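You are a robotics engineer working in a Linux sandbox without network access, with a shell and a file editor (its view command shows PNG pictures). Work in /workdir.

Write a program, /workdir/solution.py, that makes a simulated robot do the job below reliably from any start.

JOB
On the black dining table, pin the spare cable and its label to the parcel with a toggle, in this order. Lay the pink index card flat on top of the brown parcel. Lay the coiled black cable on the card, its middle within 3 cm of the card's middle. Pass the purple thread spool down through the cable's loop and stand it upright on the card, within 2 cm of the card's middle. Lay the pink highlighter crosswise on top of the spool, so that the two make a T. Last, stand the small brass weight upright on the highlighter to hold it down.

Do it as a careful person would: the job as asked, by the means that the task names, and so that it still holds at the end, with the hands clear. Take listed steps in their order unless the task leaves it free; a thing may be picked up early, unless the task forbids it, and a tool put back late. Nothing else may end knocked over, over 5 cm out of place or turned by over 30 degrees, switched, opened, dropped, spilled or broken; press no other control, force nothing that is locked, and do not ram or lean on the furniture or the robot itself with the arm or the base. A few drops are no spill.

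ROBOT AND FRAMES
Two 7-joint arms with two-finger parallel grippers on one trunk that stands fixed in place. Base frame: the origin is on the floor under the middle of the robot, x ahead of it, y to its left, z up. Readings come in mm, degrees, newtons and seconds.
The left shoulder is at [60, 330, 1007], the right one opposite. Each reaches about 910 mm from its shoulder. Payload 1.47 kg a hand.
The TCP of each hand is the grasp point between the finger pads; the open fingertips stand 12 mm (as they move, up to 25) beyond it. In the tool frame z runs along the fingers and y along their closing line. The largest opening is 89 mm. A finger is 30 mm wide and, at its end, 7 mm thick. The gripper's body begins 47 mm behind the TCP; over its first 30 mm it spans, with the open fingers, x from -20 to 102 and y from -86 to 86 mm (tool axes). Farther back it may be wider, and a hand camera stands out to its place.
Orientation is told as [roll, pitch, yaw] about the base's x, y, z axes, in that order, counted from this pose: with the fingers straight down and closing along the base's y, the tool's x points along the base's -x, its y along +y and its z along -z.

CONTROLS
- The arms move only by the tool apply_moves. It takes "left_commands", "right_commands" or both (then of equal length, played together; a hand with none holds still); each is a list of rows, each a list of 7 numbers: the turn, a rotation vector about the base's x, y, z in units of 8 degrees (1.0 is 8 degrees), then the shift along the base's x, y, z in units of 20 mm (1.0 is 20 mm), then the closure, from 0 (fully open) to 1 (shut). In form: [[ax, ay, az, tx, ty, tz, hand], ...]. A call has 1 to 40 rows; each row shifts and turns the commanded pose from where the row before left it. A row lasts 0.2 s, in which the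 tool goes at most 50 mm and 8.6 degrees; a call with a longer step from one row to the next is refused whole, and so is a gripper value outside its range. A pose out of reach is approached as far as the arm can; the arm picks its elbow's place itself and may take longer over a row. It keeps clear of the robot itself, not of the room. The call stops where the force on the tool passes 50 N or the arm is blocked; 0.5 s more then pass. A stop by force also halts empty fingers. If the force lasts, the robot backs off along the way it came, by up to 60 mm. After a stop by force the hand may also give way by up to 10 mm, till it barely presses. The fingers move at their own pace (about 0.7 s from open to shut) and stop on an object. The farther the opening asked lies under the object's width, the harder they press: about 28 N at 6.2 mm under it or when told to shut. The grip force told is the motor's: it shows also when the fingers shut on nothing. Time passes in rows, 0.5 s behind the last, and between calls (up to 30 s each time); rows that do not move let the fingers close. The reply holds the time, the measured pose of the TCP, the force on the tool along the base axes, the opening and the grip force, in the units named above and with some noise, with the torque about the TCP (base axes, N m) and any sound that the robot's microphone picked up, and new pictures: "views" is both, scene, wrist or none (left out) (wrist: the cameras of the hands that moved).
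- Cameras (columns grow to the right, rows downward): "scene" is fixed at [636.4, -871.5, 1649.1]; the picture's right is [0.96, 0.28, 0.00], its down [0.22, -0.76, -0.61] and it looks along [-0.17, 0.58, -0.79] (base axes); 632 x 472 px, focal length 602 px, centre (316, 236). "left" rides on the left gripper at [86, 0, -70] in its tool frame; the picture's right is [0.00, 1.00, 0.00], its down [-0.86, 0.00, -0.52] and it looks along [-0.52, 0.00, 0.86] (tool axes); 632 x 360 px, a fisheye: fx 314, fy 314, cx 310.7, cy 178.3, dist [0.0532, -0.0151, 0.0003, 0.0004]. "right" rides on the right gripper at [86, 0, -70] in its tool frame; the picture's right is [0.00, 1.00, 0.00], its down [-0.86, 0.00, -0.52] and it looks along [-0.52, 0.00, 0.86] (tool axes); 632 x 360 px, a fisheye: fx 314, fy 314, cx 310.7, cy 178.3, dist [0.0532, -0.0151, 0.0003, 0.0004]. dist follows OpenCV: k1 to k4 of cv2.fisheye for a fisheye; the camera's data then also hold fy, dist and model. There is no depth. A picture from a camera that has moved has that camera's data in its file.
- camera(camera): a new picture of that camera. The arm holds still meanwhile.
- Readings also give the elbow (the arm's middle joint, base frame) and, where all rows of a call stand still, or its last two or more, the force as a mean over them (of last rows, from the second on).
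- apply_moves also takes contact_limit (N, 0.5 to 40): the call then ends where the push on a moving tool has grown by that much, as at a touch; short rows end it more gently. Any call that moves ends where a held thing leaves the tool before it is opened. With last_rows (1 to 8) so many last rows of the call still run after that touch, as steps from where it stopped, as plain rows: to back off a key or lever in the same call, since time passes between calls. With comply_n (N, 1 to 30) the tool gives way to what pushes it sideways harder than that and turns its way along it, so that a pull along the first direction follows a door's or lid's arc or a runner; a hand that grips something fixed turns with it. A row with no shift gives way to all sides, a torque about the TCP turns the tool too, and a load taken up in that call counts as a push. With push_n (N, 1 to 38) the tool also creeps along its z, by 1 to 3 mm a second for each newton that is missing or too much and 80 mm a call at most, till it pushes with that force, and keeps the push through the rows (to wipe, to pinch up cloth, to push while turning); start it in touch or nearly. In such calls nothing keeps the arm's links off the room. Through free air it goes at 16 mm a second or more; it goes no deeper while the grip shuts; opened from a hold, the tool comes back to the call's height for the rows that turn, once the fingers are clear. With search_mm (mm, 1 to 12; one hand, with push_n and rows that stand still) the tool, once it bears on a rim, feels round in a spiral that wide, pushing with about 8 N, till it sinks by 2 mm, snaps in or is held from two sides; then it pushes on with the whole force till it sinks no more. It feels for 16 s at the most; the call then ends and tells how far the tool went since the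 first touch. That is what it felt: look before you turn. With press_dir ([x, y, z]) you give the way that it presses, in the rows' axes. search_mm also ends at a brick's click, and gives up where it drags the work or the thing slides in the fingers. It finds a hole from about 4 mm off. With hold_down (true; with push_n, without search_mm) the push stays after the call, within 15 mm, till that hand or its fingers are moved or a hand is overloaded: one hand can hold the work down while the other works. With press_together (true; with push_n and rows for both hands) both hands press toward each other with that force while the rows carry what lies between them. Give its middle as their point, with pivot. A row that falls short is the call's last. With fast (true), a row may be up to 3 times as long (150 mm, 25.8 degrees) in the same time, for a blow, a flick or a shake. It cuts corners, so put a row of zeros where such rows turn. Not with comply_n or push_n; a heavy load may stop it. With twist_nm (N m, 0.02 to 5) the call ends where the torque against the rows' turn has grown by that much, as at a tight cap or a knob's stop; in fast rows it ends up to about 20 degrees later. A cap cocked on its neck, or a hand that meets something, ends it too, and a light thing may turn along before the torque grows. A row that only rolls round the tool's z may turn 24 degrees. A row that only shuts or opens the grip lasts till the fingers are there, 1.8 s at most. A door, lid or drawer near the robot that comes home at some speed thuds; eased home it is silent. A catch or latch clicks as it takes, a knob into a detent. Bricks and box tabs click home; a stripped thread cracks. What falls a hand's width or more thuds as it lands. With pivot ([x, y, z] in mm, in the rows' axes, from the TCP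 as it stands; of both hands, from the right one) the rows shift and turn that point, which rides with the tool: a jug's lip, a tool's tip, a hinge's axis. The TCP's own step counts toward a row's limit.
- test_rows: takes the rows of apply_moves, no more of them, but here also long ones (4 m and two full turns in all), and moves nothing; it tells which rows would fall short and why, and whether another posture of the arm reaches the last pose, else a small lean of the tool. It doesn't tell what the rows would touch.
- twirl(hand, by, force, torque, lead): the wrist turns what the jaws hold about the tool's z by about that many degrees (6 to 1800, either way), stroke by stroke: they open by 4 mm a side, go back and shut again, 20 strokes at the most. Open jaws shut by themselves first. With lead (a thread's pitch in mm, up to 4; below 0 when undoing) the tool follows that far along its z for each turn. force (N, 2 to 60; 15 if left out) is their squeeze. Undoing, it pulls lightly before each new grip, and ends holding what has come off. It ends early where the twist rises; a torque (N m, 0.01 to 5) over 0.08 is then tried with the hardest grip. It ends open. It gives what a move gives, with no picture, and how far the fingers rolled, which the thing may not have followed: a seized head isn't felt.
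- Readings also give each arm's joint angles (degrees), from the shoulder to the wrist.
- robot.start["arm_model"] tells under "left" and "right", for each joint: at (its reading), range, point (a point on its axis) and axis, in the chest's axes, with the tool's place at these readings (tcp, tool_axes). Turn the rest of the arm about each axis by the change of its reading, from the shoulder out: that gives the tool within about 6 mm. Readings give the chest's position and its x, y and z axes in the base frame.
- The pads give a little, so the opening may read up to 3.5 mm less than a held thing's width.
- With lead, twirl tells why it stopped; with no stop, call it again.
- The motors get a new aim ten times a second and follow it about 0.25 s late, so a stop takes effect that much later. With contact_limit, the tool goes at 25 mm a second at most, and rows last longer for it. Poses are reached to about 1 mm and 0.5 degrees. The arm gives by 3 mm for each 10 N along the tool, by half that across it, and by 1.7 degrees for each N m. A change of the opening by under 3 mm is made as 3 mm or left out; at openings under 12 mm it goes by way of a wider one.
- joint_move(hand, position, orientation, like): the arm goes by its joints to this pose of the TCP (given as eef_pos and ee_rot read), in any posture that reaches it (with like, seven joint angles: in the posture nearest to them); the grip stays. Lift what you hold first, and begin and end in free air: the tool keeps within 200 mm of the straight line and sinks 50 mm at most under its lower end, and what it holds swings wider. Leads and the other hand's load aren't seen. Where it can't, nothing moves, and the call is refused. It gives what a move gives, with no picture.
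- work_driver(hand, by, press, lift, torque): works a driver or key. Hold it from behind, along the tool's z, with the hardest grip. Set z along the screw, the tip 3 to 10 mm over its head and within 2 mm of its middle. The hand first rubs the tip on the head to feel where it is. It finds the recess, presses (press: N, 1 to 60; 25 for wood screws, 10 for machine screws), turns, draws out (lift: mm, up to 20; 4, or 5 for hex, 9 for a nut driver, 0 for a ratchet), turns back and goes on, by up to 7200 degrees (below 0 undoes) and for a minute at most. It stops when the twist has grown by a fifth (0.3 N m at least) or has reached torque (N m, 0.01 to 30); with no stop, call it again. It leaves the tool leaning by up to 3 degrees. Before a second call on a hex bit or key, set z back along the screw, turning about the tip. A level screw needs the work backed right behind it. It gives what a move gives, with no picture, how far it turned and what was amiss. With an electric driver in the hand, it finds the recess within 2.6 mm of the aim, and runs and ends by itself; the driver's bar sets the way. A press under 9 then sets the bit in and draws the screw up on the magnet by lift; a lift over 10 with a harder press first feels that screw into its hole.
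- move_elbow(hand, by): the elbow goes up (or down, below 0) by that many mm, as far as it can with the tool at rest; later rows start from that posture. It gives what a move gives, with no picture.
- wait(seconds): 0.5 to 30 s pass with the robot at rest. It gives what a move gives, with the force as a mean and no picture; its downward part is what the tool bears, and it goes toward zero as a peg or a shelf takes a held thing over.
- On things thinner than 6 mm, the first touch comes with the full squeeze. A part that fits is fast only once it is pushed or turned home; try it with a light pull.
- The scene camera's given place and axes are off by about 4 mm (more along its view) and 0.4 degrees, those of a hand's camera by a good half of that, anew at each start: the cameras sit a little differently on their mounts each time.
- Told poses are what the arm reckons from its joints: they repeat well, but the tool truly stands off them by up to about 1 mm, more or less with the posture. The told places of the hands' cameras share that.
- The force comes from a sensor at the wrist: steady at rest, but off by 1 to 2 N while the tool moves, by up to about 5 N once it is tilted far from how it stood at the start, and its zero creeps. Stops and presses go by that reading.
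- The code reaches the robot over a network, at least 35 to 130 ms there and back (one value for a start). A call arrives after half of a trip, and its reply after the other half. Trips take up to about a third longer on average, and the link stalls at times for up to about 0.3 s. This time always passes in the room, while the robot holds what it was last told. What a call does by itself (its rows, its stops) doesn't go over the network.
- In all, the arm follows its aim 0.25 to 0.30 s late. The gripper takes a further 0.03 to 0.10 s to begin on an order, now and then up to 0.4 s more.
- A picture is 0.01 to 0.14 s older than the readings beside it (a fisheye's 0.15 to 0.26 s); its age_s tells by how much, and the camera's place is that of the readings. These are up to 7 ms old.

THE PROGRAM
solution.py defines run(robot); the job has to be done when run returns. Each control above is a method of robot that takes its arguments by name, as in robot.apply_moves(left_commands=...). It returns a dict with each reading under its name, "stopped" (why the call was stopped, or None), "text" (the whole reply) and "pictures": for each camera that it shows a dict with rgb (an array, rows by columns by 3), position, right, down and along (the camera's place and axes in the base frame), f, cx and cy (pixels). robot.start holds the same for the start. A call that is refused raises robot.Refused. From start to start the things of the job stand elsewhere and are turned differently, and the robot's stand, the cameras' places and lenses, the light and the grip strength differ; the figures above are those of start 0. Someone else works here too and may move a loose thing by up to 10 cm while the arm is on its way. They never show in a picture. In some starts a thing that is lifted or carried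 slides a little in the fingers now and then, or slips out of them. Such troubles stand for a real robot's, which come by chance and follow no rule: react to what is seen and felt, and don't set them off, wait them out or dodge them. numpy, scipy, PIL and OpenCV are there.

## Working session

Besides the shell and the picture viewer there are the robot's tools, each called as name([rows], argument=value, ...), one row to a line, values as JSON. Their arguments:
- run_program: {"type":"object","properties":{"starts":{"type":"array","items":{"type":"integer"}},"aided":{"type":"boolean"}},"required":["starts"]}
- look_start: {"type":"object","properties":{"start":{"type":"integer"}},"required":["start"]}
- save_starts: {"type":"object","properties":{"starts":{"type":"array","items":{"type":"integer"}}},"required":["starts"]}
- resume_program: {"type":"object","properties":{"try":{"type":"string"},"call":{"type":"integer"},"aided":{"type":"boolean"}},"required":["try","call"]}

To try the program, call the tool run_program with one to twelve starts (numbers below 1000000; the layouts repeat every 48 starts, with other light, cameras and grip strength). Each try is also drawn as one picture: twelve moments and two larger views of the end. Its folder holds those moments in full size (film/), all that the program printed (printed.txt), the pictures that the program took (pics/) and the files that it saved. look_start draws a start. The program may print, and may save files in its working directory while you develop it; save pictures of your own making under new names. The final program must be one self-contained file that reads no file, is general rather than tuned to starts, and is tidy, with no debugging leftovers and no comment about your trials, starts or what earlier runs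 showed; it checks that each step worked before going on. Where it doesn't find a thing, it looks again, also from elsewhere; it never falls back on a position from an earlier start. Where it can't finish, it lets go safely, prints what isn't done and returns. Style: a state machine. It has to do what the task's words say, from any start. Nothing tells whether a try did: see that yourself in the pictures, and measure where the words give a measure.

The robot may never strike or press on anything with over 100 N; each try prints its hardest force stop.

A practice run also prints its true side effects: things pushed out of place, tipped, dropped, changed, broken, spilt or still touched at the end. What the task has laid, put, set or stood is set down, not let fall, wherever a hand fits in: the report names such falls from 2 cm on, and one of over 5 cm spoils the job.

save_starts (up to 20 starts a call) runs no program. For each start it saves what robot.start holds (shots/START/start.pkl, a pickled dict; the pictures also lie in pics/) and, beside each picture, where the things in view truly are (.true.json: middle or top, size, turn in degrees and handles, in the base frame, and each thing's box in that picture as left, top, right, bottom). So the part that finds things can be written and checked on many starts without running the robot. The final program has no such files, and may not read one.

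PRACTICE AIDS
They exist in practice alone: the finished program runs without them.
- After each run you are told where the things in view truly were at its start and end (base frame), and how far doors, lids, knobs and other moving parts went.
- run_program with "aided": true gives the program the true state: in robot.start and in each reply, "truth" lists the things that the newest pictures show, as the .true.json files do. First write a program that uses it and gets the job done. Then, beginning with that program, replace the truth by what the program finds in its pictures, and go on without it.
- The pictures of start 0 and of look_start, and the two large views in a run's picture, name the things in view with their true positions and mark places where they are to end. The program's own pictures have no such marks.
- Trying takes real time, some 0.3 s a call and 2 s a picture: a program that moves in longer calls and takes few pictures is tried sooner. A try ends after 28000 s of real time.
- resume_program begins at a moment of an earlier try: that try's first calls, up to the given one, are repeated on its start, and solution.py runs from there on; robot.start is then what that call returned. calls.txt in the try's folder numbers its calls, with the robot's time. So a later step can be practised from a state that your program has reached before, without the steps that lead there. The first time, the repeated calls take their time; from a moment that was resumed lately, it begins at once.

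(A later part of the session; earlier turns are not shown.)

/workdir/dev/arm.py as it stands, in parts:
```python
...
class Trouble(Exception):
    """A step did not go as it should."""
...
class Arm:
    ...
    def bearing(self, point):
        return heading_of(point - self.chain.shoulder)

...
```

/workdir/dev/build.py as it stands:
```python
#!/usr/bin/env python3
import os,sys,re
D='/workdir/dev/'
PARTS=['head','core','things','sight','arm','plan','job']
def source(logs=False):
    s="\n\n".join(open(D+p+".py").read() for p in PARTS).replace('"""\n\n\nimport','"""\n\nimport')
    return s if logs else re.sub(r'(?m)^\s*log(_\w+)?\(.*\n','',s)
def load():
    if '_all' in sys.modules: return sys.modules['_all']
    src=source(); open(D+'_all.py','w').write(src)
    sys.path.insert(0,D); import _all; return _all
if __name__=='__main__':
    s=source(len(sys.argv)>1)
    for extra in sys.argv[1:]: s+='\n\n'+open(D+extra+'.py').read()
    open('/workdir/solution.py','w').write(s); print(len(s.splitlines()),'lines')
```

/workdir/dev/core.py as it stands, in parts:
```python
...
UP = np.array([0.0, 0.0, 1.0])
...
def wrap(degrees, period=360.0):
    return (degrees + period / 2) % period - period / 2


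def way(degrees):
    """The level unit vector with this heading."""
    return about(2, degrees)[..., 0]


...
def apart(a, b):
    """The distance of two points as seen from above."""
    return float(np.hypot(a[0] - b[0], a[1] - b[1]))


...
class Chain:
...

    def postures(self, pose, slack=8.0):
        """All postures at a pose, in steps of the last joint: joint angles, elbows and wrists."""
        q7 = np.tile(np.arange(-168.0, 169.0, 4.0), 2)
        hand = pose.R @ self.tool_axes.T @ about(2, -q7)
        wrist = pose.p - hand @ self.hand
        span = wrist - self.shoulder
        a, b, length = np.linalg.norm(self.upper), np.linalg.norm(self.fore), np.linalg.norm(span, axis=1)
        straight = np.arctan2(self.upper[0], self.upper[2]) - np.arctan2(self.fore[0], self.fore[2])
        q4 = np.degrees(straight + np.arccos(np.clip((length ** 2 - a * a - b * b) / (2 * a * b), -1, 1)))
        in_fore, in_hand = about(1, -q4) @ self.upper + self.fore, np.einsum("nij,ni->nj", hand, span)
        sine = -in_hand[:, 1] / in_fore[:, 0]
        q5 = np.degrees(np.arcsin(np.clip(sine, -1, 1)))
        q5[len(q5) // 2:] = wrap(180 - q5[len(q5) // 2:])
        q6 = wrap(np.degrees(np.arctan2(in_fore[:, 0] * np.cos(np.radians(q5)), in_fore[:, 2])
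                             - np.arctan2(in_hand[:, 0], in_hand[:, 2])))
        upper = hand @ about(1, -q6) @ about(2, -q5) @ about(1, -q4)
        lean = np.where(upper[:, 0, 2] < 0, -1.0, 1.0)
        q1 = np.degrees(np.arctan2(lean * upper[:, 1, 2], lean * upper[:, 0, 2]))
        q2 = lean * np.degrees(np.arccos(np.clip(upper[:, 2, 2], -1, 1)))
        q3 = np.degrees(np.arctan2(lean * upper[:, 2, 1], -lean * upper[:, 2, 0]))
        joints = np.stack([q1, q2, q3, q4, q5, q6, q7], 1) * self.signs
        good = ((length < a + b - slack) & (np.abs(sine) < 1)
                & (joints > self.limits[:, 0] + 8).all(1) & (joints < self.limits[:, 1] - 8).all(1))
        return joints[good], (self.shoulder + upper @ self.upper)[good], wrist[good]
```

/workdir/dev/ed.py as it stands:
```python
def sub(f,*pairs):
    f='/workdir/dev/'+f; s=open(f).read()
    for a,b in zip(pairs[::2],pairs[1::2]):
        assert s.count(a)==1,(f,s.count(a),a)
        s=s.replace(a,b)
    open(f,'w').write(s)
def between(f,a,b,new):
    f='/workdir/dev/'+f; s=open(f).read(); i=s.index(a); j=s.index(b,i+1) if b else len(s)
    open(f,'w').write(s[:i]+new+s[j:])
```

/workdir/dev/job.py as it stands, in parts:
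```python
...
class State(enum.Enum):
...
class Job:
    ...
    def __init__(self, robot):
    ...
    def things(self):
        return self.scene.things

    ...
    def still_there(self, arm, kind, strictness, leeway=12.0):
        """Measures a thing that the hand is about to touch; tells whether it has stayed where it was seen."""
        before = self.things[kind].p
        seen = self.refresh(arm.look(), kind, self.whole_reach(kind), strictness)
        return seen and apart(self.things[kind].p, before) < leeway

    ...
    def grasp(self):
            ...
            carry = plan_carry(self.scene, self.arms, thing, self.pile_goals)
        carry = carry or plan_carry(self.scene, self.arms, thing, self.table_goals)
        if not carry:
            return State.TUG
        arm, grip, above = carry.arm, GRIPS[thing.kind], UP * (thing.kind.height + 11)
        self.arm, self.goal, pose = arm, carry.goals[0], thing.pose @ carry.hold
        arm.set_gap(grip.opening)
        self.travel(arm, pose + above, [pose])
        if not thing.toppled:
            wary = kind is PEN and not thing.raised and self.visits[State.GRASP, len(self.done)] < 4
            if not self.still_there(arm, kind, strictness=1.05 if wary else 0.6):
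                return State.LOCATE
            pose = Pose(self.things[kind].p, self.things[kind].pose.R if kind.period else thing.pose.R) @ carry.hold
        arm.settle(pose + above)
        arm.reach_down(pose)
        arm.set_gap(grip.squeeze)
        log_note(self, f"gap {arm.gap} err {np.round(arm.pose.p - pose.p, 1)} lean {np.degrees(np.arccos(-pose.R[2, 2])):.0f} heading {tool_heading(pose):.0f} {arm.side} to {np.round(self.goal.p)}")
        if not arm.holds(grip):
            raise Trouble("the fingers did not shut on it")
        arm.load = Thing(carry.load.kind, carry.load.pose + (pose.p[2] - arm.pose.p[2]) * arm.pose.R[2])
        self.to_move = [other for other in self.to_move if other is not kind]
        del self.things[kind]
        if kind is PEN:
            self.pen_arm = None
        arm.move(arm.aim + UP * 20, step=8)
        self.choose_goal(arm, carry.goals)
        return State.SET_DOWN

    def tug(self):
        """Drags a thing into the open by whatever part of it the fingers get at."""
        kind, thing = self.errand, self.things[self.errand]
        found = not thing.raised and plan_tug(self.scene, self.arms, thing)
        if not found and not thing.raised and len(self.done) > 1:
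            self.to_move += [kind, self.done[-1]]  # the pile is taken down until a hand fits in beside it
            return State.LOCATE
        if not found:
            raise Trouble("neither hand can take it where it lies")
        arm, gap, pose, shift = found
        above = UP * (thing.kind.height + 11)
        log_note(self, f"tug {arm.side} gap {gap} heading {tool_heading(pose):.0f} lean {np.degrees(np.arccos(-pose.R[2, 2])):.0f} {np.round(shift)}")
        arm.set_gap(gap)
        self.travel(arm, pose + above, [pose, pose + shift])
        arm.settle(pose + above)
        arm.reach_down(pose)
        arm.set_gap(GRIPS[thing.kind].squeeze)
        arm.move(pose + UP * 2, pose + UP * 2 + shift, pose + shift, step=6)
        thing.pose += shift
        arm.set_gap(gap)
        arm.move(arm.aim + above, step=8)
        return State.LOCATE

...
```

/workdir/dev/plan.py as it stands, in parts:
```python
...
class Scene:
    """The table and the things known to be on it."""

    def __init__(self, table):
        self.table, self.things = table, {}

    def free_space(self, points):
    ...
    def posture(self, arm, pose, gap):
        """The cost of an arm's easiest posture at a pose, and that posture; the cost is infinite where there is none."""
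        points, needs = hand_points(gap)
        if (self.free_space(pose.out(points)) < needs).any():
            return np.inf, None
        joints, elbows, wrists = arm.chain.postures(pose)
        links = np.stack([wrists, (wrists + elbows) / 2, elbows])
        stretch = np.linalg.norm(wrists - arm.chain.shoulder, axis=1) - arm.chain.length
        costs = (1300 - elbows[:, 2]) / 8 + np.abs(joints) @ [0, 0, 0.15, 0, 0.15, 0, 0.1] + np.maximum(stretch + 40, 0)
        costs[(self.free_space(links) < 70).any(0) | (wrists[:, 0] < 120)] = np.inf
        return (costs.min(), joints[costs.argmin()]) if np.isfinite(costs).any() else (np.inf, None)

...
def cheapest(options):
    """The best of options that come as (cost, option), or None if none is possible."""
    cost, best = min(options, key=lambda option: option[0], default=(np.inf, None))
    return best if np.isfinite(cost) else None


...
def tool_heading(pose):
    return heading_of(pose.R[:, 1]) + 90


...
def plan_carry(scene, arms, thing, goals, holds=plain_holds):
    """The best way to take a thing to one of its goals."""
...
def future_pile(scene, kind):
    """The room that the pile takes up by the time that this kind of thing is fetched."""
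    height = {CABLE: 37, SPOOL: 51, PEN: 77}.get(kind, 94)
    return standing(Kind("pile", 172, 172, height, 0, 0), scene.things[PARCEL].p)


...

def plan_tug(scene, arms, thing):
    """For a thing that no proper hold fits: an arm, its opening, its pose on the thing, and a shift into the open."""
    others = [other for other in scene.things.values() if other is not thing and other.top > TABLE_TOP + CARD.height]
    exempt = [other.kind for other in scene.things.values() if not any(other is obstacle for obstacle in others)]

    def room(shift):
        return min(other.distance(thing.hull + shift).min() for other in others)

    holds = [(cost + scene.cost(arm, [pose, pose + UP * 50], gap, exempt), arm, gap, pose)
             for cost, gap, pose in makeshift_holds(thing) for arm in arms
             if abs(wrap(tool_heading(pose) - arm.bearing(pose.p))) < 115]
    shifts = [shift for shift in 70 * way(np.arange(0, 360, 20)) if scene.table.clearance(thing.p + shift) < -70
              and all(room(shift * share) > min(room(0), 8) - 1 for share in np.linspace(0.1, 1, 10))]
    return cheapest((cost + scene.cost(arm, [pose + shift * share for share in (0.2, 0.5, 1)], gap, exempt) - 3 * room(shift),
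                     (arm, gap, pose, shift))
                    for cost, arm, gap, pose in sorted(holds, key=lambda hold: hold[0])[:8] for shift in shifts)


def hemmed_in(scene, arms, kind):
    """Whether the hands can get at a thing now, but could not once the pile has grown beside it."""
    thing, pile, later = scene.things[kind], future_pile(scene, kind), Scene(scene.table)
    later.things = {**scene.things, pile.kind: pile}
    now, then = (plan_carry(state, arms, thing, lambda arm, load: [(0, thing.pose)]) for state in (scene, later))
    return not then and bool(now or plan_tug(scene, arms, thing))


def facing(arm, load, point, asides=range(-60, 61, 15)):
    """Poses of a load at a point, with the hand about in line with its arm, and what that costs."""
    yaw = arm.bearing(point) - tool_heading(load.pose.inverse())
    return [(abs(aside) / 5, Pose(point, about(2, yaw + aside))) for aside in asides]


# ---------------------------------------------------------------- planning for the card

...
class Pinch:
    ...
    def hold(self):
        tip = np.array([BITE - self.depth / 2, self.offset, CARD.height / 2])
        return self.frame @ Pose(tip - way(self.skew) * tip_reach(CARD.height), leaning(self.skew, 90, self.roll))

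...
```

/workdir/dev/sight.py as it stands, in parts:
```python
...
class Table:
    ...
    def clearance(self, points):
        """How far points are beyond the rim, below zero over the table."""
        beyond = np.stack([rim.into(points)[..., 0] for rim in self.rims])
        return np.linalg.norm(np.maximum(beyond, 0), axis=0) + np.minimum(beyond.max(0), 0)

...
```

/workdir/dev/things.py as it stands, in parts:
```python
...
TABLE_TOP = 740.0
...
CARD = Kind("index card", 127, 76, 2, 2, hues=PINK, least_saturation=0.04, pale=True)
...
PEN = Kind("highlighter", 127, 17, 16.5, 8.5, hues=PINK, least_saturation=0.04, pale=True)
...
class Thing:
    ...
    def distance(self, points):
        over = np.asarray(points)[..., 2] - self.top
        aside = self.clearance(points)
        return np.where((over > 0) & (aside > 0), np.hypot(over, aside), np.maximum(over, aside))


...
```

```bash
cd /workdir/dev; cat > /tmp/e.py <<'E'
import sys; sys.path.insert(0,'/workdir/dev')
from ed import *
sub('plan.py','''    def __init__(self, table):
        self.table, self.things = table, {}
''','''    def __init__(self, table, things=(), slack=8.0):
        self.table, self.things = table, {thing.kind: thing for thing in things}
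        self.slack = slack  # by how much an arm stays short of being fully stretched
''','arm.chain.postures(pose)\n        links','arm.chain.postures(pose, self.slack)\n        links')
sub('core.py','def postures(self, pose, slack=8.0):','def postures(self, pose, slack):')
between('plan.py','def plan_tug(','def facing(','''def plan_tug(scene, arms, thing):
    """For a thing that no proper hold fits: an arm, its opening, its pose on the thing, and a shift into the open."""
    others = [other for other in scene.things.values() if other is not thing and other.top > TABLE_TOP + CARD.height]
    scene = Scene(scene.table, others, slack=0.5)

    def room(shift):
        return min(60, *(other.distance(thing.hull + shift).min() for other in others))

    holds = [(cost + scene.cost(arm, [pose, pose + UP * 50], gap), arm, gap, pose)
             for cost, gap, pose in makeshift_holds(thing) for arm in arms
             if abs(wrap(tool_heading(pose) - arm.bearing(pose.p))) < 115]
    shifts = [shift for shift in 70 * way(np.arange(0, 360, 20)) if scene.table.clearance(thing.p + shift) < -70
              and all(room(shift * share) > min(room(0), 8) - 1 for share in np.linspace(0.1, 1, 10))]
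    return cheapest((cost + scene.cost(arm, [pose + shift * share for share in (0.2, 0.5, 1)], gap) - 3 * room(shift)
                     + apart(pose.p + shift, arm.chain.shoulder) / 2, (arm, gap, pose, shift))
                    for cost, arm, gap, pose in sorted(holds, key=lambda hold: hold[0])[:8] for shift in shifts)


def can_take(scene, arms, thing):
    return bool(plan_carry(scene, arms, thing, lambda arm, load: [(0, thing.pose)]))


def can_get_at(scene, arms, thing):
    return can_take(scene, arms, thing) or bool(plan_tug(scene, arms, thing))


def hemmed_in(scene, arms, kind):
    """Whether the hands can get at a thing now, but could not take it once the pile has grown beside it."""
    later = Scene(scene.table, [*scene.things.values(), future_pile(scene, kind)])
    return not can_take(later, arms, scene.things[kind]) and can_get_at(scene, arms, scene.things[kind])


''')
sub('job.py','''        found = not thing.raised and plan_tug(self.scene, self.arms, thing)
        if not found and not thing.raised and len(self.done) > 1:
            self.to_move += [kind, self.done[-1]]  # the pile is taken down until a hand fits in beside it
            return State.LOCATE
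        if not found:
            raise Trouble("neither hand can take it where it lies")
''','''        found = not thing.raised and plan_tug(self.scene, self.arms, thing)
        if not found:
            bare = Scene(self.scene.table, [other for name, other in self.things.items() if name not in self.done[1:]])
            if thing.raised or len(self.done) < 2 or not can_get_at(bare, self.arms, thing):
                raise Trouble("neither hand can take it where it lies")
            self.to_move += [kind, self.done[-1]]  # the pile is taken down until a hand fits in beside it
            return State.LOCATE
''','''        if not thing.toppled:
            wary = kind is PEN and not thing.raised and self.visits[State.GRASP, len(self.done)] < 4
''','''        wary = kind is PEN and not thing.raised and self.visits[State.GRASP, len(self.done)] < 4
        if not thing.toppled:
''','''            raise Trouble("the fingers did not shut on it")
''','''            raise Trouble("the fingers did not shut on it")
        if wary and not self.still_there(arm, kind, strictness=0.4):
            raise Trouble("the fingers did not shut on its middle")
''')
E
python3 /tmp/e.py; grep -n "Scene(" *.py | grep -v "^_all\|_old" | cut -c1-140; python3 t_tug.py | grep "^("; python3 t_plan3.py | grep -c "NONE\|STUCK"; cd ..; python3 dev/build.py tail
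```

```text
job.py:309:        self.scene = Scene(Table(views))
job.py:462:            bare = Scene(self.scene.table, [other for name, other in self.things.items() if name not in self.done[1:]])
plan.py:209:    scene = Scene(scene.table, others, slack=0.5)
plan.py:234:    later = Scene(scene.table, [*scene.things.values(), future_pile(scene, kind)])
t_plan2.py:4:    t=truth(s); sc=Scene(make_table(*tabs[s]))
xlib.py:9:    robot=Spy(robot); job=Job(robot); job.scene=Scene(fake_table(*pickle.load(open('/workdir/dev/tables.pkl','rb'))[start%48]))
('highlighter', 0, 'NONE') 3
('highlighter', 0, 'carry') 31
('highlighter', 0, 'tug>carry') 12
('highlighter', 0, 'tug>tug>carry') 1
('highlighter', 0, 'tug>tug>tug>') 1
('highlighter', 1, 'NONE') 6
('highlighter', 1, 'carry') 27
('highlighter', 1, 'tug>carry') 12
('highlighter', 1, 'tug>tug>carry') 1
('highlighter', 1, 'tug>tug>tug>') 2
('spool on its side', 0, 'NONE') 7
('spool on its side', 0, 'carry') 14
('spool on its side', 0, 'tug>carry') 21
('spool on its side', 0, 'tug>tug>carry') 4
('spool on its side', 0, 'tug>tug>tug>') 2
('spool on its side', 1, 'NONE') 13
('spool on its side', 1, 'carry') 16
('spool on its side', 1, 'tug>carry') 18
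('spool on its side', 1, 'tug>tug>carry') 1
('weight', 0, 'NONE') 11
('weight', 0, 'carry') 22
('weight', 0, 'tug>carry') 15
('weight', 1, 'NONE') 25
('weight', 1, 'carry') 10
('weight', 1, 'tug>carry') 13
('weight on its side', 0, 'NONE') 9
('weight on its side', 0, 'carry') 13
('weight on its side', 0, 'tug>carry') 22
('weight on its side', 0, 'tug>tug>carry') 1
('weight on its side', 0, 'tug>tug>tug>') 3
('weight on its side', 1, 'NONE') 12
('weight on its side', 1, 'carry') 11
('weight on its side', 1, 'tug>carry') 24
('weight on its side', 1, 'tug>tug>carry') 1
0
1835 lines
```

resume_program(try="runs/036_start31", call=61, aided=true)

```text
start 31: the program ran to its end; ended at 680 s after 479 calls; force stops 0; side effects: none; picture: runs/040_start31/film.png
truly, at the start (base frame, mm): index card middle [543.0, -249.0, 741.0], turned -21.0 degrees; small parcel middle [751.0, 150.0, 757.0], turned -91.0 degrees; coiled cable middle [585.0, 218.0, 747.0], turned -90.0 degrees; thread spool middle [432.0, -15.0, 760.0], turned -126.0 degrees; highlighter middle [488.0, 108.0, 748.0], turned 54.0 degrees; brass weight middle [811.0, 61.0, 753.0], turned 50.0 degrees
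truly, at the end (base frame, mm): index card middle [740.0, 157.0, 776.0], turned -10.0 degrees; small parcel middle [751.0, 150.0, 757.0], turned -91.0 degrees; coiled cable middle [729.0, 148.0, 784.0], turned -135.0 degrees; thread spool middle [744.0, 161.0, 797.0], turned -95.0 degrees; highlighter middle [746.0, 163.0, 825.0], turned -14.0 degrees; brass weight middle [744.0, 163.0, 846.0], turned 67.0 degrees
truly, parts that move: reading lamp switch slides from 0 (shut) to 4 (open) mm: -0 at the start, -0 to -0 on the way, -0 at the end
weight: neither hand can take it where it lies
weight: the right arm was stopped: stopped in row 3 (right hand): the held thing left the tool; the commanded pose is now the measured one
weight: the fingers did not shut on it
weight: the left arm was stopped: stopped in row 5 (left hand): the held thing left the tool; the commanded pose is now the measured one
weight: the left arm was stopped: stopped in row 3 (left hand): the held thing left the tool; the commanded pose is now the measured one
All five things are in place.
```

run_program(starts=[114,121,122,123,124,125,126,127,128,129,130,131], aided=true)

```text
start 114: the program ran to its end; ended at 377 s after 276 calls; force stops 0; side effects: none; picture: runs/041_start114/film.png
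truly, at the start (base frame, mm): index card middle [530.0, -361.0, 741.0], turned -82.0 degrees; small parcel middle [788.0, -46.0, 757.0], turned 3.0 degrees; coiled cable middle [671.0, 274.0, 747.0], turned -90.0 degrees; thread spool middle [784.0, 64.0, 760.0], turned -20.0 degrees; highlighter middle [597.0, 162.0, 748.0], turned 175.0 degrees; brass weight middle [887.0, -219.0, 753.0], turned 168.0 degrees
truly, at the end (base frame, mm): index card middle [795.0, -48.0, 776.0], turned -177.0 degrees; small parcel middle [788.0, -46.0, 757.0], turned 3.0 degrees; coiled cable middle [790.0, -56.0, 784.0], turned -116.0 degrees; thread spool middle [801.0, -40.0, 797.0], turned -31.0 degrees; highlighter middle [801.0, -41.0, 825.0], turned 153.0 degrees; brass weight middle [800.0, -41.0, 846.0], turned -159.0 degrees
truly, parts that move: reading lamp switch slides from 0 (shut) to 4 (open) mm: -0 at the start, -0 to -0 on the way, -0 at the end; reading lamp head turns from -50 (shut) to 0 (open) degrees: 0 at the start, 0 to 0 on the way, 0 at the end
All five things are in place.

start 121: the program ran to its end; ended at 351 s after 248 calls; force stops 0; side effects: none; picture: runs/041_start121/film.png
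truly, at the start (base frame, mm): index card middle [576.0, -346.0, 741.0], turned -99.0 degrees; small parcel middle [755.0, -58.0, 757.0], turned 98.0 degrees; coiled cable middle [512.0, 254.0, 747.0], turned -90.0 degrees; thread spool middle [485.0, -66.0, 760.0], turned 90.0 degrees; highlighter middle [532.0, 93.0, 748.0], turned 127.0 degrees; brass weight middle [601.0, -72.0, 753.0], turned 158.0 degrees
truly, at the end (base frame, mm): index card middle [764.0, -56.0, 776.0], turned -171.0 degrees; small parcel middle [755.0, -58.0, 757.0], turned 98.0 degrees; coiled cable middle [756.0, -67.0, 784.0], turned -119.0 degrees; thread spool middle [766.0, -50.0, 797.0], turned 83.0 degrees; highlighter middle [765.0, -52.0, 825.0], turned 152.0 degrees; brass weight middle [767.0, -53.0, 846.0], turned 163.0 degrees
truly, parts that move: reading lamp switch slides from 0 (shut) to 4 (open) mm: -0 at the start, -0 to -0 on the way, -0 at the end; reading lamp head turns from -50 (shut) to 0 (open) degrees: 0 at the start, 0 to 0 on the way, 0 at the end
All five things are in place.

start 122: the program ran to its end; ended at 349 s after 266 calls; force stops 0; side effects: none; picture: runs/041_start122/film.png
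truly, at the start (base frame, mm): index card middle [535.0, -70.0, 741.0], turned 22.0 degrees; small parcel middle [781.0, 65.0, 757.0], turned 159.0 degrees; coiled cable middle [512.0, 315.0, 747.0], turned -90.0 degrees; thread spool middle [693.0, -118.0, 760.0], turned -76.0 degrees; highlighter middle [522.0, 24.0, 748.0], turned -21.0 degrees; brass weight middle [693.0, -322.0, 753.0], turned 19.0 degrees
truly, at the end (base frame, mm): index card middle [786.0, 60.0, 776.0], turned 74.0 degrees; small parcel middle [781.0, 65.0, 757.0], turned 159.0 degrees; coiled cable middle [779.0, 47.0, 784.0], turned -110.0 degrees; thread spool middle [786.0, 66.0, 797.0], turned -63.0 degrees; highlighter middle [786.0, 65.0, 825.0], turned 29.0 degrees; brass weight middle [786.0, 65.0, 846.0], turned 48.0 degrees
truly, parts that move: reading lamp head turns from -50 (shut) to 0 (open) degrees: 0 at the start, 0 to 0 on the way, 0 at the end; reading lamp switch slides from 0 (shut) to 4 (open) mm: -0 at the start, -0 to -0 on the way, -0 at the end
All five things are in place.

start 123: the program ran to its end; ended at 370 s after 258 calls; force stops 0; side effects: none; picture: runs/041_start123/film.png
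truly, at the start (base frame, mm): index card middle [574.0, -251.0, 741.0], turned -163.0 degrees; small parcel middle [805.0, -6.0, 757.0], turned 22.0 degrees; coiled cable middle [813.0, 229.0, 747.0], turned -90.0 degrees; thread spool middle [532.0, 202.0, 760.0], turned 107.0 degrees; highlighter middle [580.0, 71.0, 748.0], turned 119.0 degrees; brass weight middle [674.0, -317.0, 753.0], turned -174.0 degrees
truly, at the end (base frame, mm): index card middle [805.0, -5.0, 776.0], turned -158.0 degrees; small parcel middle [805.0, -6.0, 757.0], turned 22.0 degrees; coiled cable middle [798.0, -16.0, 784.0], turned -113.0 degrees; thread spool middle [807.0, 2.0, 797.0], turned 98.0 degrees; highlighter middle [808.0, 5.0, 825.0], turned 24.0 degrees; brass weight middle [807.0, 5.0, 846.0], turned -150.0 degrees
truly, parts that move: reading lamp head turns from -50 (shut) to 0 (open) degrees: 0 at the start, 0 to 0 on the way, 0 at the end; reading lamp switch slides from 0 (shut) to 4 (open) mm: -0 at the start, -0 to -0 on the way, -0 at the end
All five things are in place.

start 124: the program ran to its end; ended at 498 s after 361 calls; force stops 0; side effects: weight tipped; picture: runs/041_start124/film.png
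truly, at the start (base frame, mm): index card middle [590.0, -316.0, 741.0], turned -32.0 degrees; small parcel middle [819.0, -73.0, 757.0], turned -173.0 degrees; coiled cable middle [726.0, 279.0, 747.0], turned -90.0 degrees; thread spool middle [443.0, -58.0, 760.0], turned -104.0 degrees; highlighter middle [537.0, 96.0, 748.0], turned 72.0 degrees; brass weight middle [778.0, 16.0, 753.0], turned 83.0 degrees; marker pen middle [851.0, 90.0, 749.0], turned -90.0 degrees
truly, at the end (base frame, mm): index card middle [819.0, -71.0, 776.0], turned -84.0 degrees; small parcel middle [819.0, -73.0, 757.0], turned -173.0 degrees; coiled cable middle [814.0, -87.0, 784.0], turned -101.0 degrees; thread spool middle [819.0, -68.0, 797.0], turned -115.0 degrees; highlighter middle [821.0, -65.0, 825.0], turned 19.0 degrees; brass weight middle [830.0, -16.0, 750.0], turned 144.0 degrees
truly, parts that move: reading lamp head turns from -50 (shut) to 0 (open) degrees: 0 at the start, 0 to 0 on the way, 0 at the end; reading lamp switch slides from 0 (shut) to 4 (open) mm: -0 at the start, -0 to -0 on the way, -0 at the end
weight: the right arm was stopped: stopped in row 12 (right hand): the held thing left the tool; the commanded pose is now the measured one
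weight: the weight is nowhere to be seen
Not in place: weight

start 125: the program ran to its end; ended at 332 s after 257 calls; force stops 1, the hardest at 50 N; side effects: none; picture: runs/041_start125/film.png
truly, at the start (base frame, mm): index card middle [489.0, -334.0, 741.0], turned -13.0 degrees; small parcel middle [600.0, -171.0, 757.0], turned -168.0 degrees; coiled cable middle [827.0, 316.0, 747.0], turned -90.0 degrees; thread spool middle [563.0, -16.0, 760.0], turned 3.0 degrees; highlighter middle [454.0, 8.0, 748.0], turned -139.0 degrees; brass weight middle [732.0, 76.0, 753.0], turned 106.0 degrees
truly, at the end (base frame, mm): index card middle [594.0, -178.0, 776.0], turned 4.0 degrees; small parcel middle [600.0, -171.0, 757.0], turned -168.0 degrees; coiled cable middle [582.0, -186.0, 784.0], turned -133.0 degrees; thread spool middle [596.0, -173.0, 797.0], turned -11.0 degrees; highlighter middle [598.0, -172.0, 825.0], turned -163.0 degrees; brass weight middle [598.0, -173.0, 846.0], turned 92.0 degrees
truly, parts that move: reading lamp head turns from -50 (shut) to 0 (open) degrees: 0 at the start, 0 to 0 on the way, 0 at the end; reading lamp switch slides from 0 (shut) to 4 (open) mm: -0 at the start, -0 to -0 on the way, -0 at the end
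index card: the slide was stopped: stopped in row 6 (right hand): the force on the tool passed its limit at 50 N (the readings are from after the stop); the commanded pose is now the measured one
All five things are in place.

start 126: the program ran to its end; ended at 442 s after 361 calls; force stops 0; side effects: spool tipped; picture: runs/041_start126/film.png
truly, at the start (base frame, mm): index card middle [516.0, -298.0, 741.0], turned 17.0 degrees; small parcel middle [712.0, -197.0, 757.0], turned 175.0 degrees; coiled cable middle [810.0, 57.0, 747.0], turned -90.0 degrees; thread spool middle [674.0, -54.0, 760.0], turned -132.0 degrees; highlighter middle [577.0, -27.0, 748.0], turned 16.0 degrees; brass weight middle [721.0, -426.0, 753.0], turned -141.0 degrees
truly, at the end (base frame, mm): index card middle [717.0, -200.0, 776.0], turned -5.0 degrees; small parcel middle [712.0, -197.0, 757.0], turned 175.0 degrees; coiled cable middle [711.0, -212.0, 784.0], turned -108.0 degrees; thread spool middle [720.0, -194.0, 797.0], turned 77.0 degrees; highlighter middle [722.0, -194.0, 825.0], turned 13.0 degrees; brass weight middle [721.0, -194.0, 846.0], turned -113.0 degrees
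truly, parts that move: reading lamp head turns from -50 (shut) to 0 (open) degrees: 0 at the start, 0 to 0 on the way, 0 at the end; reading lamp switch slides from 0 (shut) to 4 (open) mm: -0 at the start, -0 to -0 on the way, -0 at the end
cable: the left arm was stopped: stopped in row 7 (left hand): the held thing left the tool; the commanded pose is now the measured one
spool: the right arm was stopped: stopped in row 5 (right hand): the held thing left the tool; the commanded pose is now the measured one
All five things are in place.

start 127: the program ran to its end; ended at 367 s after 285 calls; force stops 0; side effects: none; picture: runs/041_start127/film.png
truly, at the start (base frame, mm): index card middle [543.0, -249.0, 741.0], turned -21.0 degrees; small parcel middle [751.0, 150.0, 757.0], turned -91.0 degrees; coiled cable middle [585.0, 218.0, 747.0], turned -90.0 degrees; thread spool middle [432.0, -15.0, 760.0], turned -126.0 degrees; highlighter middle [488.0, 108.0, 748.0], turned 54.0 degrees; brass weight middle [811.0, 61.0, 753.0], turned 50.0 degrees
truly, at the end (base frame, mm): index card middle [746.0, 153.0, 776.0], turned -33.0 degrees; small parcel middle [751.0, 150.0, 757.0], turned -91.0 degrees; coiled cable middle [745.0, 137.0, 784.0], turned -90.0 degrees; thread spool middle [746.0, 158.0, 797.0], turned -95.0 degrees; highlighter middle [747.0, 160.0, 825.0], turned -14.0 degrees; brass weight middle [748.0, 159.0, 846.0], turned 67.0 degrees
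truly, parts that move: reading lamp switch slides from 0 (shut) to 4 (open) mm: -0 at the start, -0 to -0 on the way, -0 at the end
All five things are in place.

start 128: the program ran to its end; ended at 366 s after 270 calls; force stops 0; side effects: none; picture: runs/041_start128/film.png
truly, at the start (base frame, mm): index card middle [594.0, -377.0, 741.0], turned -173.0 degrees; small parcel middle [727.0, -126.0, 757.0], turned -53.0 degrees; coiled cable middle [531.0, 254.0, 747.0], turned -90.0 degrees; thread spool middle [783.0, 18.0, 760.0], turned -102.0 degrees; highlighter middle [491.0, 106.0, 748.0], turned -64.0 degrees; brass weight middle [597.0, -262.0, 753.0], turned 1.0 degrees
truly, at the end (base frame, mm): index card middle [730.0, -126.0, 776.0], turned -144.0 degrees; small parcel middle [727.0, -126.0, 757.0], turned -53.0 degrees; coiled cable middle [720.0, -135.0, 784.0], turned -125.0 degrees; thread spool middle [735.0, -119.0, 797.0], turned -119.0 degrees; highlighter middle [736.0, -121.0, 825.0], turned -163.0 degrees; brass weight middle [735.0, -121.0, 846.0], turned 18.0 degrees
truly, parts that move: reading lamp head turns from -50 (shut) to 0 (open) degrees: 0 at the start, 0 to 0 on the way, 0 at the end; reading lamp switch slides from 0 (shut) to 4 (open) mm: -0 at the start, -0 to -0 on the way, -0 at the end
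All five things are in place.

start 129: the program ran to its end; ended at 408 s after 301 calls; force stops 0; side effects: none; picture: runs/041_start129/film.png
truly, at the start (base frame, mm): index card middle [435.0, -188.0, 741.0], turned 114.0 degrees; small parcel middle [736.0, -136.0, 757.0], turned 114.0 degrees; coiled cable middle [709.0, 210.0, 747.0], turned -90.0 degrees; thread spool middle [469.0, 44.0, 760.0], turned -112.0 degrees; highlighter middle [460.0, 175.0, 748.0], turned 132.0 degrees; brass weight middle [832.0, -118.0, 753.0], turned -145.0 degrees; marker pen middle [851.0, 90.0, 749.0], turned -90.0 degrees
truly, at the end (base frame, mm): index card middle [738.0, -132.0, 776.0], turned 102.0 degrees; small parcel middle [736.0, -136.0, 757.0], turned 114.0 degrees; coiled cable middle [737.0, -143.0, 784.0], turned -110.0 degrees; thread spool middle [743.0, -128.0, 797.0], turned -139.0 degrees; highlighter middle [741.0, -131.0, 825.0], turned 147.0 degrees; brass weight middle [742.0, -132.0, 846.0], turned -93.0 degrees
truly, parts that move: reading lamp switch slides from 0 (shut) to 4 (open) mm: -0 at the start, -0 to -0 on the way, -0 at the end; reading lamp head turns from -50 (shut) to 0 (open) degrees: 0 at the start, 0 to 0 on the way, 0 at the end
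All five things are in place.

start 130: the program ran to its end; ended at 413 s after 294 calls; force stops 0; side effects: none; picture: runs/041_start130/film.png
truly, at the start (base frame, mm): index card middle [574.0, -233.0, 741.0], turned -135.0 degrees; small parcel middle [850.0, -107.0, 757.0], turned 178.0 degrees; coiled cable middle [887.0, 252.0, 747.0], turned -90.0 degrees; thread spool middle [482.0, -23.0, 760.0], turned -32.0 degrees; highlighter middle [566.0, 89.0, 748.0], turned -176.0 degrees; brass weight middle [862.0, -187.0, 753.0], turned -76.0 degrees
truly, at the end (base frame, mm): index card middle [854.0, -105.0, 776.0], turned 178.0 degrees; small parcel middle [850.0, -107.0, 757.0], turned 178.0 degrees; coiled cable middle [843.0, -115.0, 784.0], turned -134.0 degrees; thread spool middle [857.0, -101.0, 797.0], turned -47.0 degrees; highlighter middle [858.0, -102.0, 825.0], turned -163.0 degrees; brass weight middle [858.0, -102.0, 846.0], turned -75.0 degrees
truly, parts that move: reading lamp head turns from -50 (shut) to 0 (open) degrees: 0 at the start, 0 to 0 on the way, 0 at the end; reading lamp switch slides from 0 (shut) to 4 (open) mm: -0 at the start, -0 to -0 on the way, -0 at the end
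All five things are in place.

start 131: the program ran to its end; ended at 383 s after 267 calls; force stops 0; side effects: none; picture: runs/041_start131/film.png
truly, at the start (base frame, mm): index card middle [620.0, 42.0, 741.0], turned -144.0 degrees; small parcel middle [782.0, -127.0, 757.0], turned -25.0 degrees; coiled cable middle [491.0, 135.0, 747.0], turned -90.0 degrees; thread spool middle [593.0, 193.0, 760.0], turned 169.0 degrees; highlighter middle [601.0, 317.0, 748.0], turned 25.0 degrees; brass weight middle [779.0, 114.0, 753.0], turned -138.0 degrees
truly, at the end (base frame, mm): index card middle [789.0, -144.0, 776.0], turned -109.0 degrees; small parcel middle [782.0, -127.0, 757.0], turned -25.0 degrees; coiled cable middle [780.0, -156.0, 784.0], turned -120.0 degrees; thread spool middle [792.0, -141.0, 797.0], turned 138.0 degrees; highlighter middle [789.0, -144.0, 825.0], turned -33.0 degrees; brass weight middle [792.0, -147.0, 846.0], turned -156.0 degrees
truly, parts that move: reading lamp head turns from -50 (shut) to 0 (open) degrees: 0 at the start, 0 to 0 on the way, 0 at the end; reading lamp switch slides from 0 (shut) to 4 (open) mm: -0 at the start, -0 to -0 on the way, -0 at the end
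All five things are in place.
```

```bash
cd /workdir; ls dev; wc -l dev/{head,core,things,sight,arm,plan,job}.py; cat dev/s.sh
```

```text
__pycache__
_all.py
arm.py
build.py
core.py
data.py
e1.py
e2.py
e3.py
e4.py
e5.py
e6.py
e7.py
e8.py
ed.py
ends.json
head.py
job.py
job_old.py
lib0.py
m.py
mont.py
pics.py
plan.py
plan_old.py
s.sh
sight.py
t_close.py
t_col.py
t_follow.py
t_inhand.py
t_knob.py
t_knob2.py
t_pale.py
t_pen.py
t_pen2.py
t_plan.py
t_plan2.py
t_plan3.py
t_right.py
t_rim.py
t_sil.py
t_survey.py
t_tug.py
t_w.py
t_wide.py
tables.pkl
tail.py
things.py
x1.py
x2.py
x3.py
x4.py
xlib.py
z1.py
z2.py
    7 dev/head.py
  172 dev/core.py
  120 dev/things.py
  239 dev/sight.py
  182 dev/arm.py
  429 dev/plan.py
  614 dev/job.py
 1763 total
#!/bin/bash
# summary of a run's logs
for d in /workdir/runs/$1_start*; do echo "== $(basename $d)"; grep -E "^!!|^end|Traceback|stop: .*(50|block)|lean -?[0-9]+\.|stance|^    miss" $d/log.txt | cut -c1-150; grep "    done" $d/log.txt | tail -1; done
```

```bash
cd /workdir; cat dev/head.py dev/core.py dev/things.py
```

```text
"""Pins the spare cable and its label to the parcel: card, cable, spool, highlighter and weight, one on the other.

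The hands' cameras find the things by their outlines and colours. The card is slid over the table's rim, pinched by its
faces and let down on the parcel; the other things are gripped and set down by touch, the weight right over the
highlighter's axis. After each step the pile is looked at, and what is not in its place is fetched again.
Lengths are in mm and angles in degrees.
"""
import enum
import functools
import itertools
from collections import Counter
from dataclasses import dataclass, replace

import cv2
import numpy as np
from scipy import ndimage, optimize, sparse
from scipy.spatial.transform import Rotation

# ---------------------------------------------------------------- geometry

UP = np.array([0.0, 0.0, 1.0])
TOOL_AT_REST = np.diag([-1.0, 1.0, -1.0])
SIDES = ("left", "right")


def about(axis, degrees):
    """Rotation matrices about the x, y or z axis (0, 1, 2), for one angle or an array of them."""
    a = np.radians(degrees)
    i, j = (axis + 1) % 3, (axis + 2) % 3
    m = np.zeros(np.shape(a) + (3, 3))
    m[..., axis, axis] = 1
    m[..., i, i] = m[..., j, j] = np.cos(a)
    m[..., j, i], m[..., i, j] = np.sin(a), -np.sin(a)
    return m


def wrap(degrees, period=360.0):
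    return (degrees + period / 2) % period - period / 2


def way(degrees):
    """The level unit vector with this heading."""
    return about(2, degrees)[..., 0]


def heading_of(vector):
    return float(np.degrees(np.arctan2(vector[1], vector[0])))


def at_height(point, z):
    return np.array([point[0], point[1], z], float)


def apart(a, b):
    """The distance of two points as seen from above."""
    return float(np.hypot(a[0] - b[0], a[1] - b[1]))


def leaning(heading, lean, roll=0.0):
    """Tool axes with the fingertips swung from straight down toward a heading, the camera ahead of them."""
    return about(2, heading) @ about(1, -lean) @ np.diag([1.0, -1.0, -1.0]) @ about(2, roll)


class Pose:
    """A frame: its origin p and its axes, the columns of R."""

    def __init__(self, p, R):
        self.p, self.R = np.array(p, float), np.array(R, float)

    def __matmul__(self, other):
        return Pose(self.out(other.p), self.R @ other.R)

    def __add__(self, shift):
        return Pose(self.p + shift, self.R)

    def inverse(self):
        return Pose(-self.R.T @ self.p, self.R.T)

    def out(self, points):
        return np.asarray(points, float) @ self.R.T + self.p

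    def into(self, points):
        return (np.asarray(points, float) - self.p) @ self.R

    def turn_to(self, other):
        return Rotation.from_matrix(other.R @ self.R.T).as_rotvec(degrees=True)

    def toward(self, other, share):
        turn = Rotation.from_rotvec(self.turn_to(other) * share, degrees=True).as_matrix()
        return Pose(self.p + (other.p - self.p) * share, turn @ self.R)


# ---------------------------------------------------------------- the robot

OPEN = 89.0
FINGER_HALF_WIDTH, FINGER_THICKNESS = 15.0, 7.0
CAMERA_TILT = 31.0
CAMERA_ON_TOOL = Pose([86.0, 0.0, -70.0], about(1, -CAMERA_TILT) @ about(2, 90))


def tip_reach(gap):
    """How far the fingertips stand beyond the TCP: they ride on links of 55 mm."""
    return np.sqrt(55.0 ** 2 - (gap / 2 - 9.0) ** 2) - 29.3


def finger_pieces(gap):
    """The corners of the fingers' convex parts, in the tool's frame."""
    sections = [(0, 0, FINGER_THICKNESS), (32, 0, 11), (36, 0, 19), (64, 0, 40), (75, 0, 44)]
    rims = [[(x, gap / 2 + y, tip_reach(gap) - back) for x in (-FINGER_HALF_WIDTH, FINGER_HALF_WIDTH) for y in span]
            for back, *span in sections]
    return [np.array(a + b) * [1, side, 1] for a, b in zip(rims, rims[1:]) for side in (-1, 1)]


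def lattice(xs, ys, zs):
    return np.stack(np.meshgrid(xs, ys, zs), -1).reshape(-1, 3).astype(float)


@functools.lru_cache
def hand_points(gap):
    """Points on the hand in the tool's frame, and the room that each of them needs."""
    fingers = np.vstack([np.linspace(*np.split(np.linspace(piece[[0, 1, 4, 5]], piece[[2, 3, 6, 7]], 5), 2, 1), 5)
                        .reshape(-1, 3) for piece in finger_pieces(gap)])
    body = np.vstack([lattice([-20, 20], [-50, -25, 0, 25, 50], [-47]),
                      lattice([-36, 0, 36], [-60, -30, 0, 30, 60], [-77, -110, -150]),
                      lattice([60, 102], [-22, 22], [-47, -75, -105])])
    wrist = lattice([0], [0], [-180, -220, -260])
    return np.vstack([fingers, body, wrist]), np.repeat([0.0, 8.0, 60.0], [len(fingers), len(body), len(wrist)])


class Chain:
    """Closed-form kinematics of one arm, from the model that the robot tells."""

    def __init__(self, model, chest):
        points, axes = np.array(model["point"]), np.array(model["axis"])
        frame, origins, signs = Pose(np.zeros(3), np.eye(3)), [], []
        for point, axis, reading in zip(points, axes, model["at"]):
            origins.append(frame.out(point))
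            signs.append(np.sign((frame.R @ axis).sum()))
            back = Rotation.from_rotvec(-reading * axis / np.linalg.norm(axis), degrees=True).as_matrix()
            frame = frame @ Pose(point - back @ point, back)
        tool = frame @ Pose(model["tcp"], np.transpose(model["tool_axes"]))
        self.signs, self.limits, self.tool_axes = np.array(signs), np.array(model["range"]), np.round(tool.R)
        self.shoulder = origins[1] + chest
        self.upper, self.fore, self.hand = origins[3] - origins[1], origins[5] - origins[3], tool.p - origins[5]

    @property
    def length(self):
        return np.linalg.norm(self.upper) + np.linalg.norm(self.fore)

    def tool_at(self, joints):
        q1, q2, q3, q4, q5, q6, q7 = joints * self.signs
        upper = Pose(self.shoulder, about(2, q1) @ about(1, q2) @ about(2, q3))
        hand = upper @ Pose(self.upper, about(1, q4)) @ Pose(self.fore, about(2, q5) @ about(1, q6))
        return hand @ Pose(self.hand, about(2, q7) @ self.tool_axes)

    def postures(self, pose, slack):
        """All postures at a pose, in steps of the last joint: joint angles, elbows and wrists."""
        q7 = np.tile(np.arange(-168.0, 169.0, 4.0), 2)
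        hand = pose.R @ self.tool_axes.T @ about(2, -q7)
        wrist = pose.p - hand @ self.hand
        span = wrist - self.shoulder
        a, b, length = np.linalg.norm(self.upper), np.linalg.norm(self.fore), np.linalg.norm(span, axis=1)
        straight = np.arctan2(self.upper[0], self.upper[2]) - np.arctan2(self.fore[0], self.fore[2])
        q4 = np.degrees(straight + np.arccos(np.clip((length ** 2 - a * a - b * b) / (2 * a * b), -1, 1)))
        in_fore, in_hand = about(1, -q4) @ self.upper + self.fore, np.einsum("nij,ni->nj", hand, span)
        sine = -in_hand[:, 1] / in_fore[:, 0]
        q5 = np.degrees(np.arcsin(np.clip(sine, -1, 1)))
        q5[len(q5) // 2:] = wrap(180 - q5[len(q5) // 2:])
        q6 = wrap(np.degrees(np.arctan2(in_fore[:, 0] * np.cos(np.radians(q5)), in_fore[:, 2])
                             - np.arctan2(in_hand[:, 0], in_hand[:, 2])))
        upper = hand @ about(1, -q6) @ about(2, -q5) @ about(1, -q4)
        lean = np.where(upper[:, 0, 2] < 0, -1.0, 1.0)
        q1 = np.degrees(np.arctan2(lean * upper[:, 1, 2], lean * upper[:, 0, 2]))
        q2 = lean * np.degrees(np.arccos(np.clip(upper[:, 2, 2], -1, 1)))
        q3 = np.degrees(np.arctan2(lean * upper[:, 2, 1], -lean * upper[:, 2, 0]))
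        joints = np.stack([q1, q2, q3, q4, q5, q6, q7], 1) * self.signs
        good = ((length < a + b - slack) & (np.abs(sine) < 1)
                & (joints > self.limits[:, 0] + 8).all(1) & (joints < self.limits[:, 1] - 8).all(1))
        return joints[good], (self.shoulder + upper @ self.upper)[good], wrist[good]
# ---------------------------------------------------------------- the things

TABLE_TOP = 740.0


def stroke(a, b):
    """Points along a straight edge, each with the edge's direction."""
    a, b = complex(*a), complex(*b)
    count = max(2, int(abs(b - a) / 3))
    return np.column_stack([a + (b - a) * (np.arange(count) + 0.5) / count, np.full(count, (b - a) / abs(b - a))])


def box(x0, x1, y0, y1):
    corners = [(x0, y0), (x1, y0), (x1, y1), (x0, y1)]
    return np.vstack([stroke(corners[i - 1], corners[i]) for i in range(4)])


def ring(radius):
    spokes = np.exp(2j * np.pi * np.arange(32) / 32)
    return np.column_stack([radius * spokes, 1j * spokes])


@dataclass(frozen=True, eq=False)
class Kind:
    """What a thing looks like from above: its outline lies at `level` over its foot and repeats with `period`."""
    name: str
    length: float
    width: float
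    height: float
    level: float
    period: float = 180.0
    hues: tuple = None
    least_saturation: float = 0.0
    edges: np.ndarray = None
    overhang: float = 0.0
    pale: bool = False

    @property
    def outline(self):
        if self.edges is not None:
            return self.edges
        if not self.period:
            return ring(self.width / 2)
        return box(-self.length / 2, self.length / 2, -self.width / 2, self.width / 2)

    def clearance(self, x, y):
        """The distance from the footprint, below zero inside it."""
        radius = self.width / 2 if self.overhang or not self.period else 0.0
        dx = np.abs(x - self.overhang / 2) - (self.length / 2 - radius)
        dy = np.abs(y) - (self.width / 2 - radius)
        return np.hypot(np.maximum(dx, 0), np.maximum(dy, 0)) + np.minimum(np.maximum(dx, dy), 0) - radius


PINK, TAN, GREEN, PURPLE = (-100.0, 14.0), (18.0, 62.0), (80.0, 170.0), (240.0, 305.0)
LOOP_INNER, LOOP_OUTER = 24.5, 35.0
CARD = Kind("index card", 127, 76, 2, 2, hues=PINK, least_saturation=0.04, pale=True)
PARCEL = Kind("parcel", 120, 80, 35, 35, hues=TAN, least_saturation=0.15, pale=True)
CABLE = Kind("cable", 121, 70, 14, 8, 360, overhang=51,
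             edges=np.vstack([ring(LOOP_INNER + 1), ring(30), ring(LOOP_OUTER - 1),
                              box(51, 86, 5, 17), box(51, 86, -16.5, -8.5)]))
SPOOL = Kind("spool", 30, 30, 40, 40, 0, TAN, 0.15, pale=True)
PEN = Kind("highlighter", 127, 17, 16.5, 8.5, hues=PINK, least_saturation=0.04, pale=True)
WEIGHT = Kind("weight", 19, 19, 27, 19, 0, TAN, 0.35)
KNOB = Kind("knob of the weight", 7, 7, 27, 27, 0)
MARKER = Kind("green marker", 135, 20, 20, 10, hues=GREEN, least_saturation=0.2)
LYING_SPOOL = Kind("spool on its side", 40, 30, 30, 15, hues=PURPLE, least_saturation=0.15)
LYING_WEIGHT = Kind("weight on its side", 28, 19, 19, 9.5, 360, TAN, 0.35, overhang=10,
                    edges=np.vstack([box(-9, 9, -9.5, 9.5), stroke((11, 3.5), (18, 3.5)), stroke((11, -3.5), (18, -3.5)),
                                     stroke((18, -3), (18, 3))]))
TOPPLED = {SPOOL: LYING_SPOOL, WEIGHT: LYING_WEIGHT}


def guises(kind):
    return (kind, TOPPLED[kind]) if kind in TOPPLED else (kind,)


@dataclass
class Thing:
    """A thing at its place; the frame's origin is the middle of its foot, for the cable that of its loop."""
    kind: Kind
    pose: Pose
    match: float = 1.0

    @property
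    def p(self):
        return self.pose.p

    @property
    def yaw(self):
        return heading_of(self.pose.R[:, 0])

    @property
    def top(self):
        return self.p[2] + self.kind.height

    @property
    def raised(self):
        return self.p[2] > TABLE_TOP + 10

    @property
    def toppled(self):
        return self.kind in TOPPLED.values()

    @property
    def hull(self):
        rim = self.kind.outline[:, 0]
        return self.pose.out([(spot.real, spot.imag, z) for z in (0, self.kind.height) for spot in rim])

    def clearance(self, points):
        local = self.pose.into(points)
        return self.kind.clearance(local[..., 0], local[..., 1])

    def distance(self, points):
        over = np.asarray(points)[..., 2] - self.top
        aside = self.clearance(points)
        return np.where((over > 0) & (aside > 0), np.hypot(over, aside), np.maximum(over, aside))


def standing(kind, foot, yaw=0.0, match=1.0):
    return Thing(kind, Pose(foot, about(2, yaw)), match)
```

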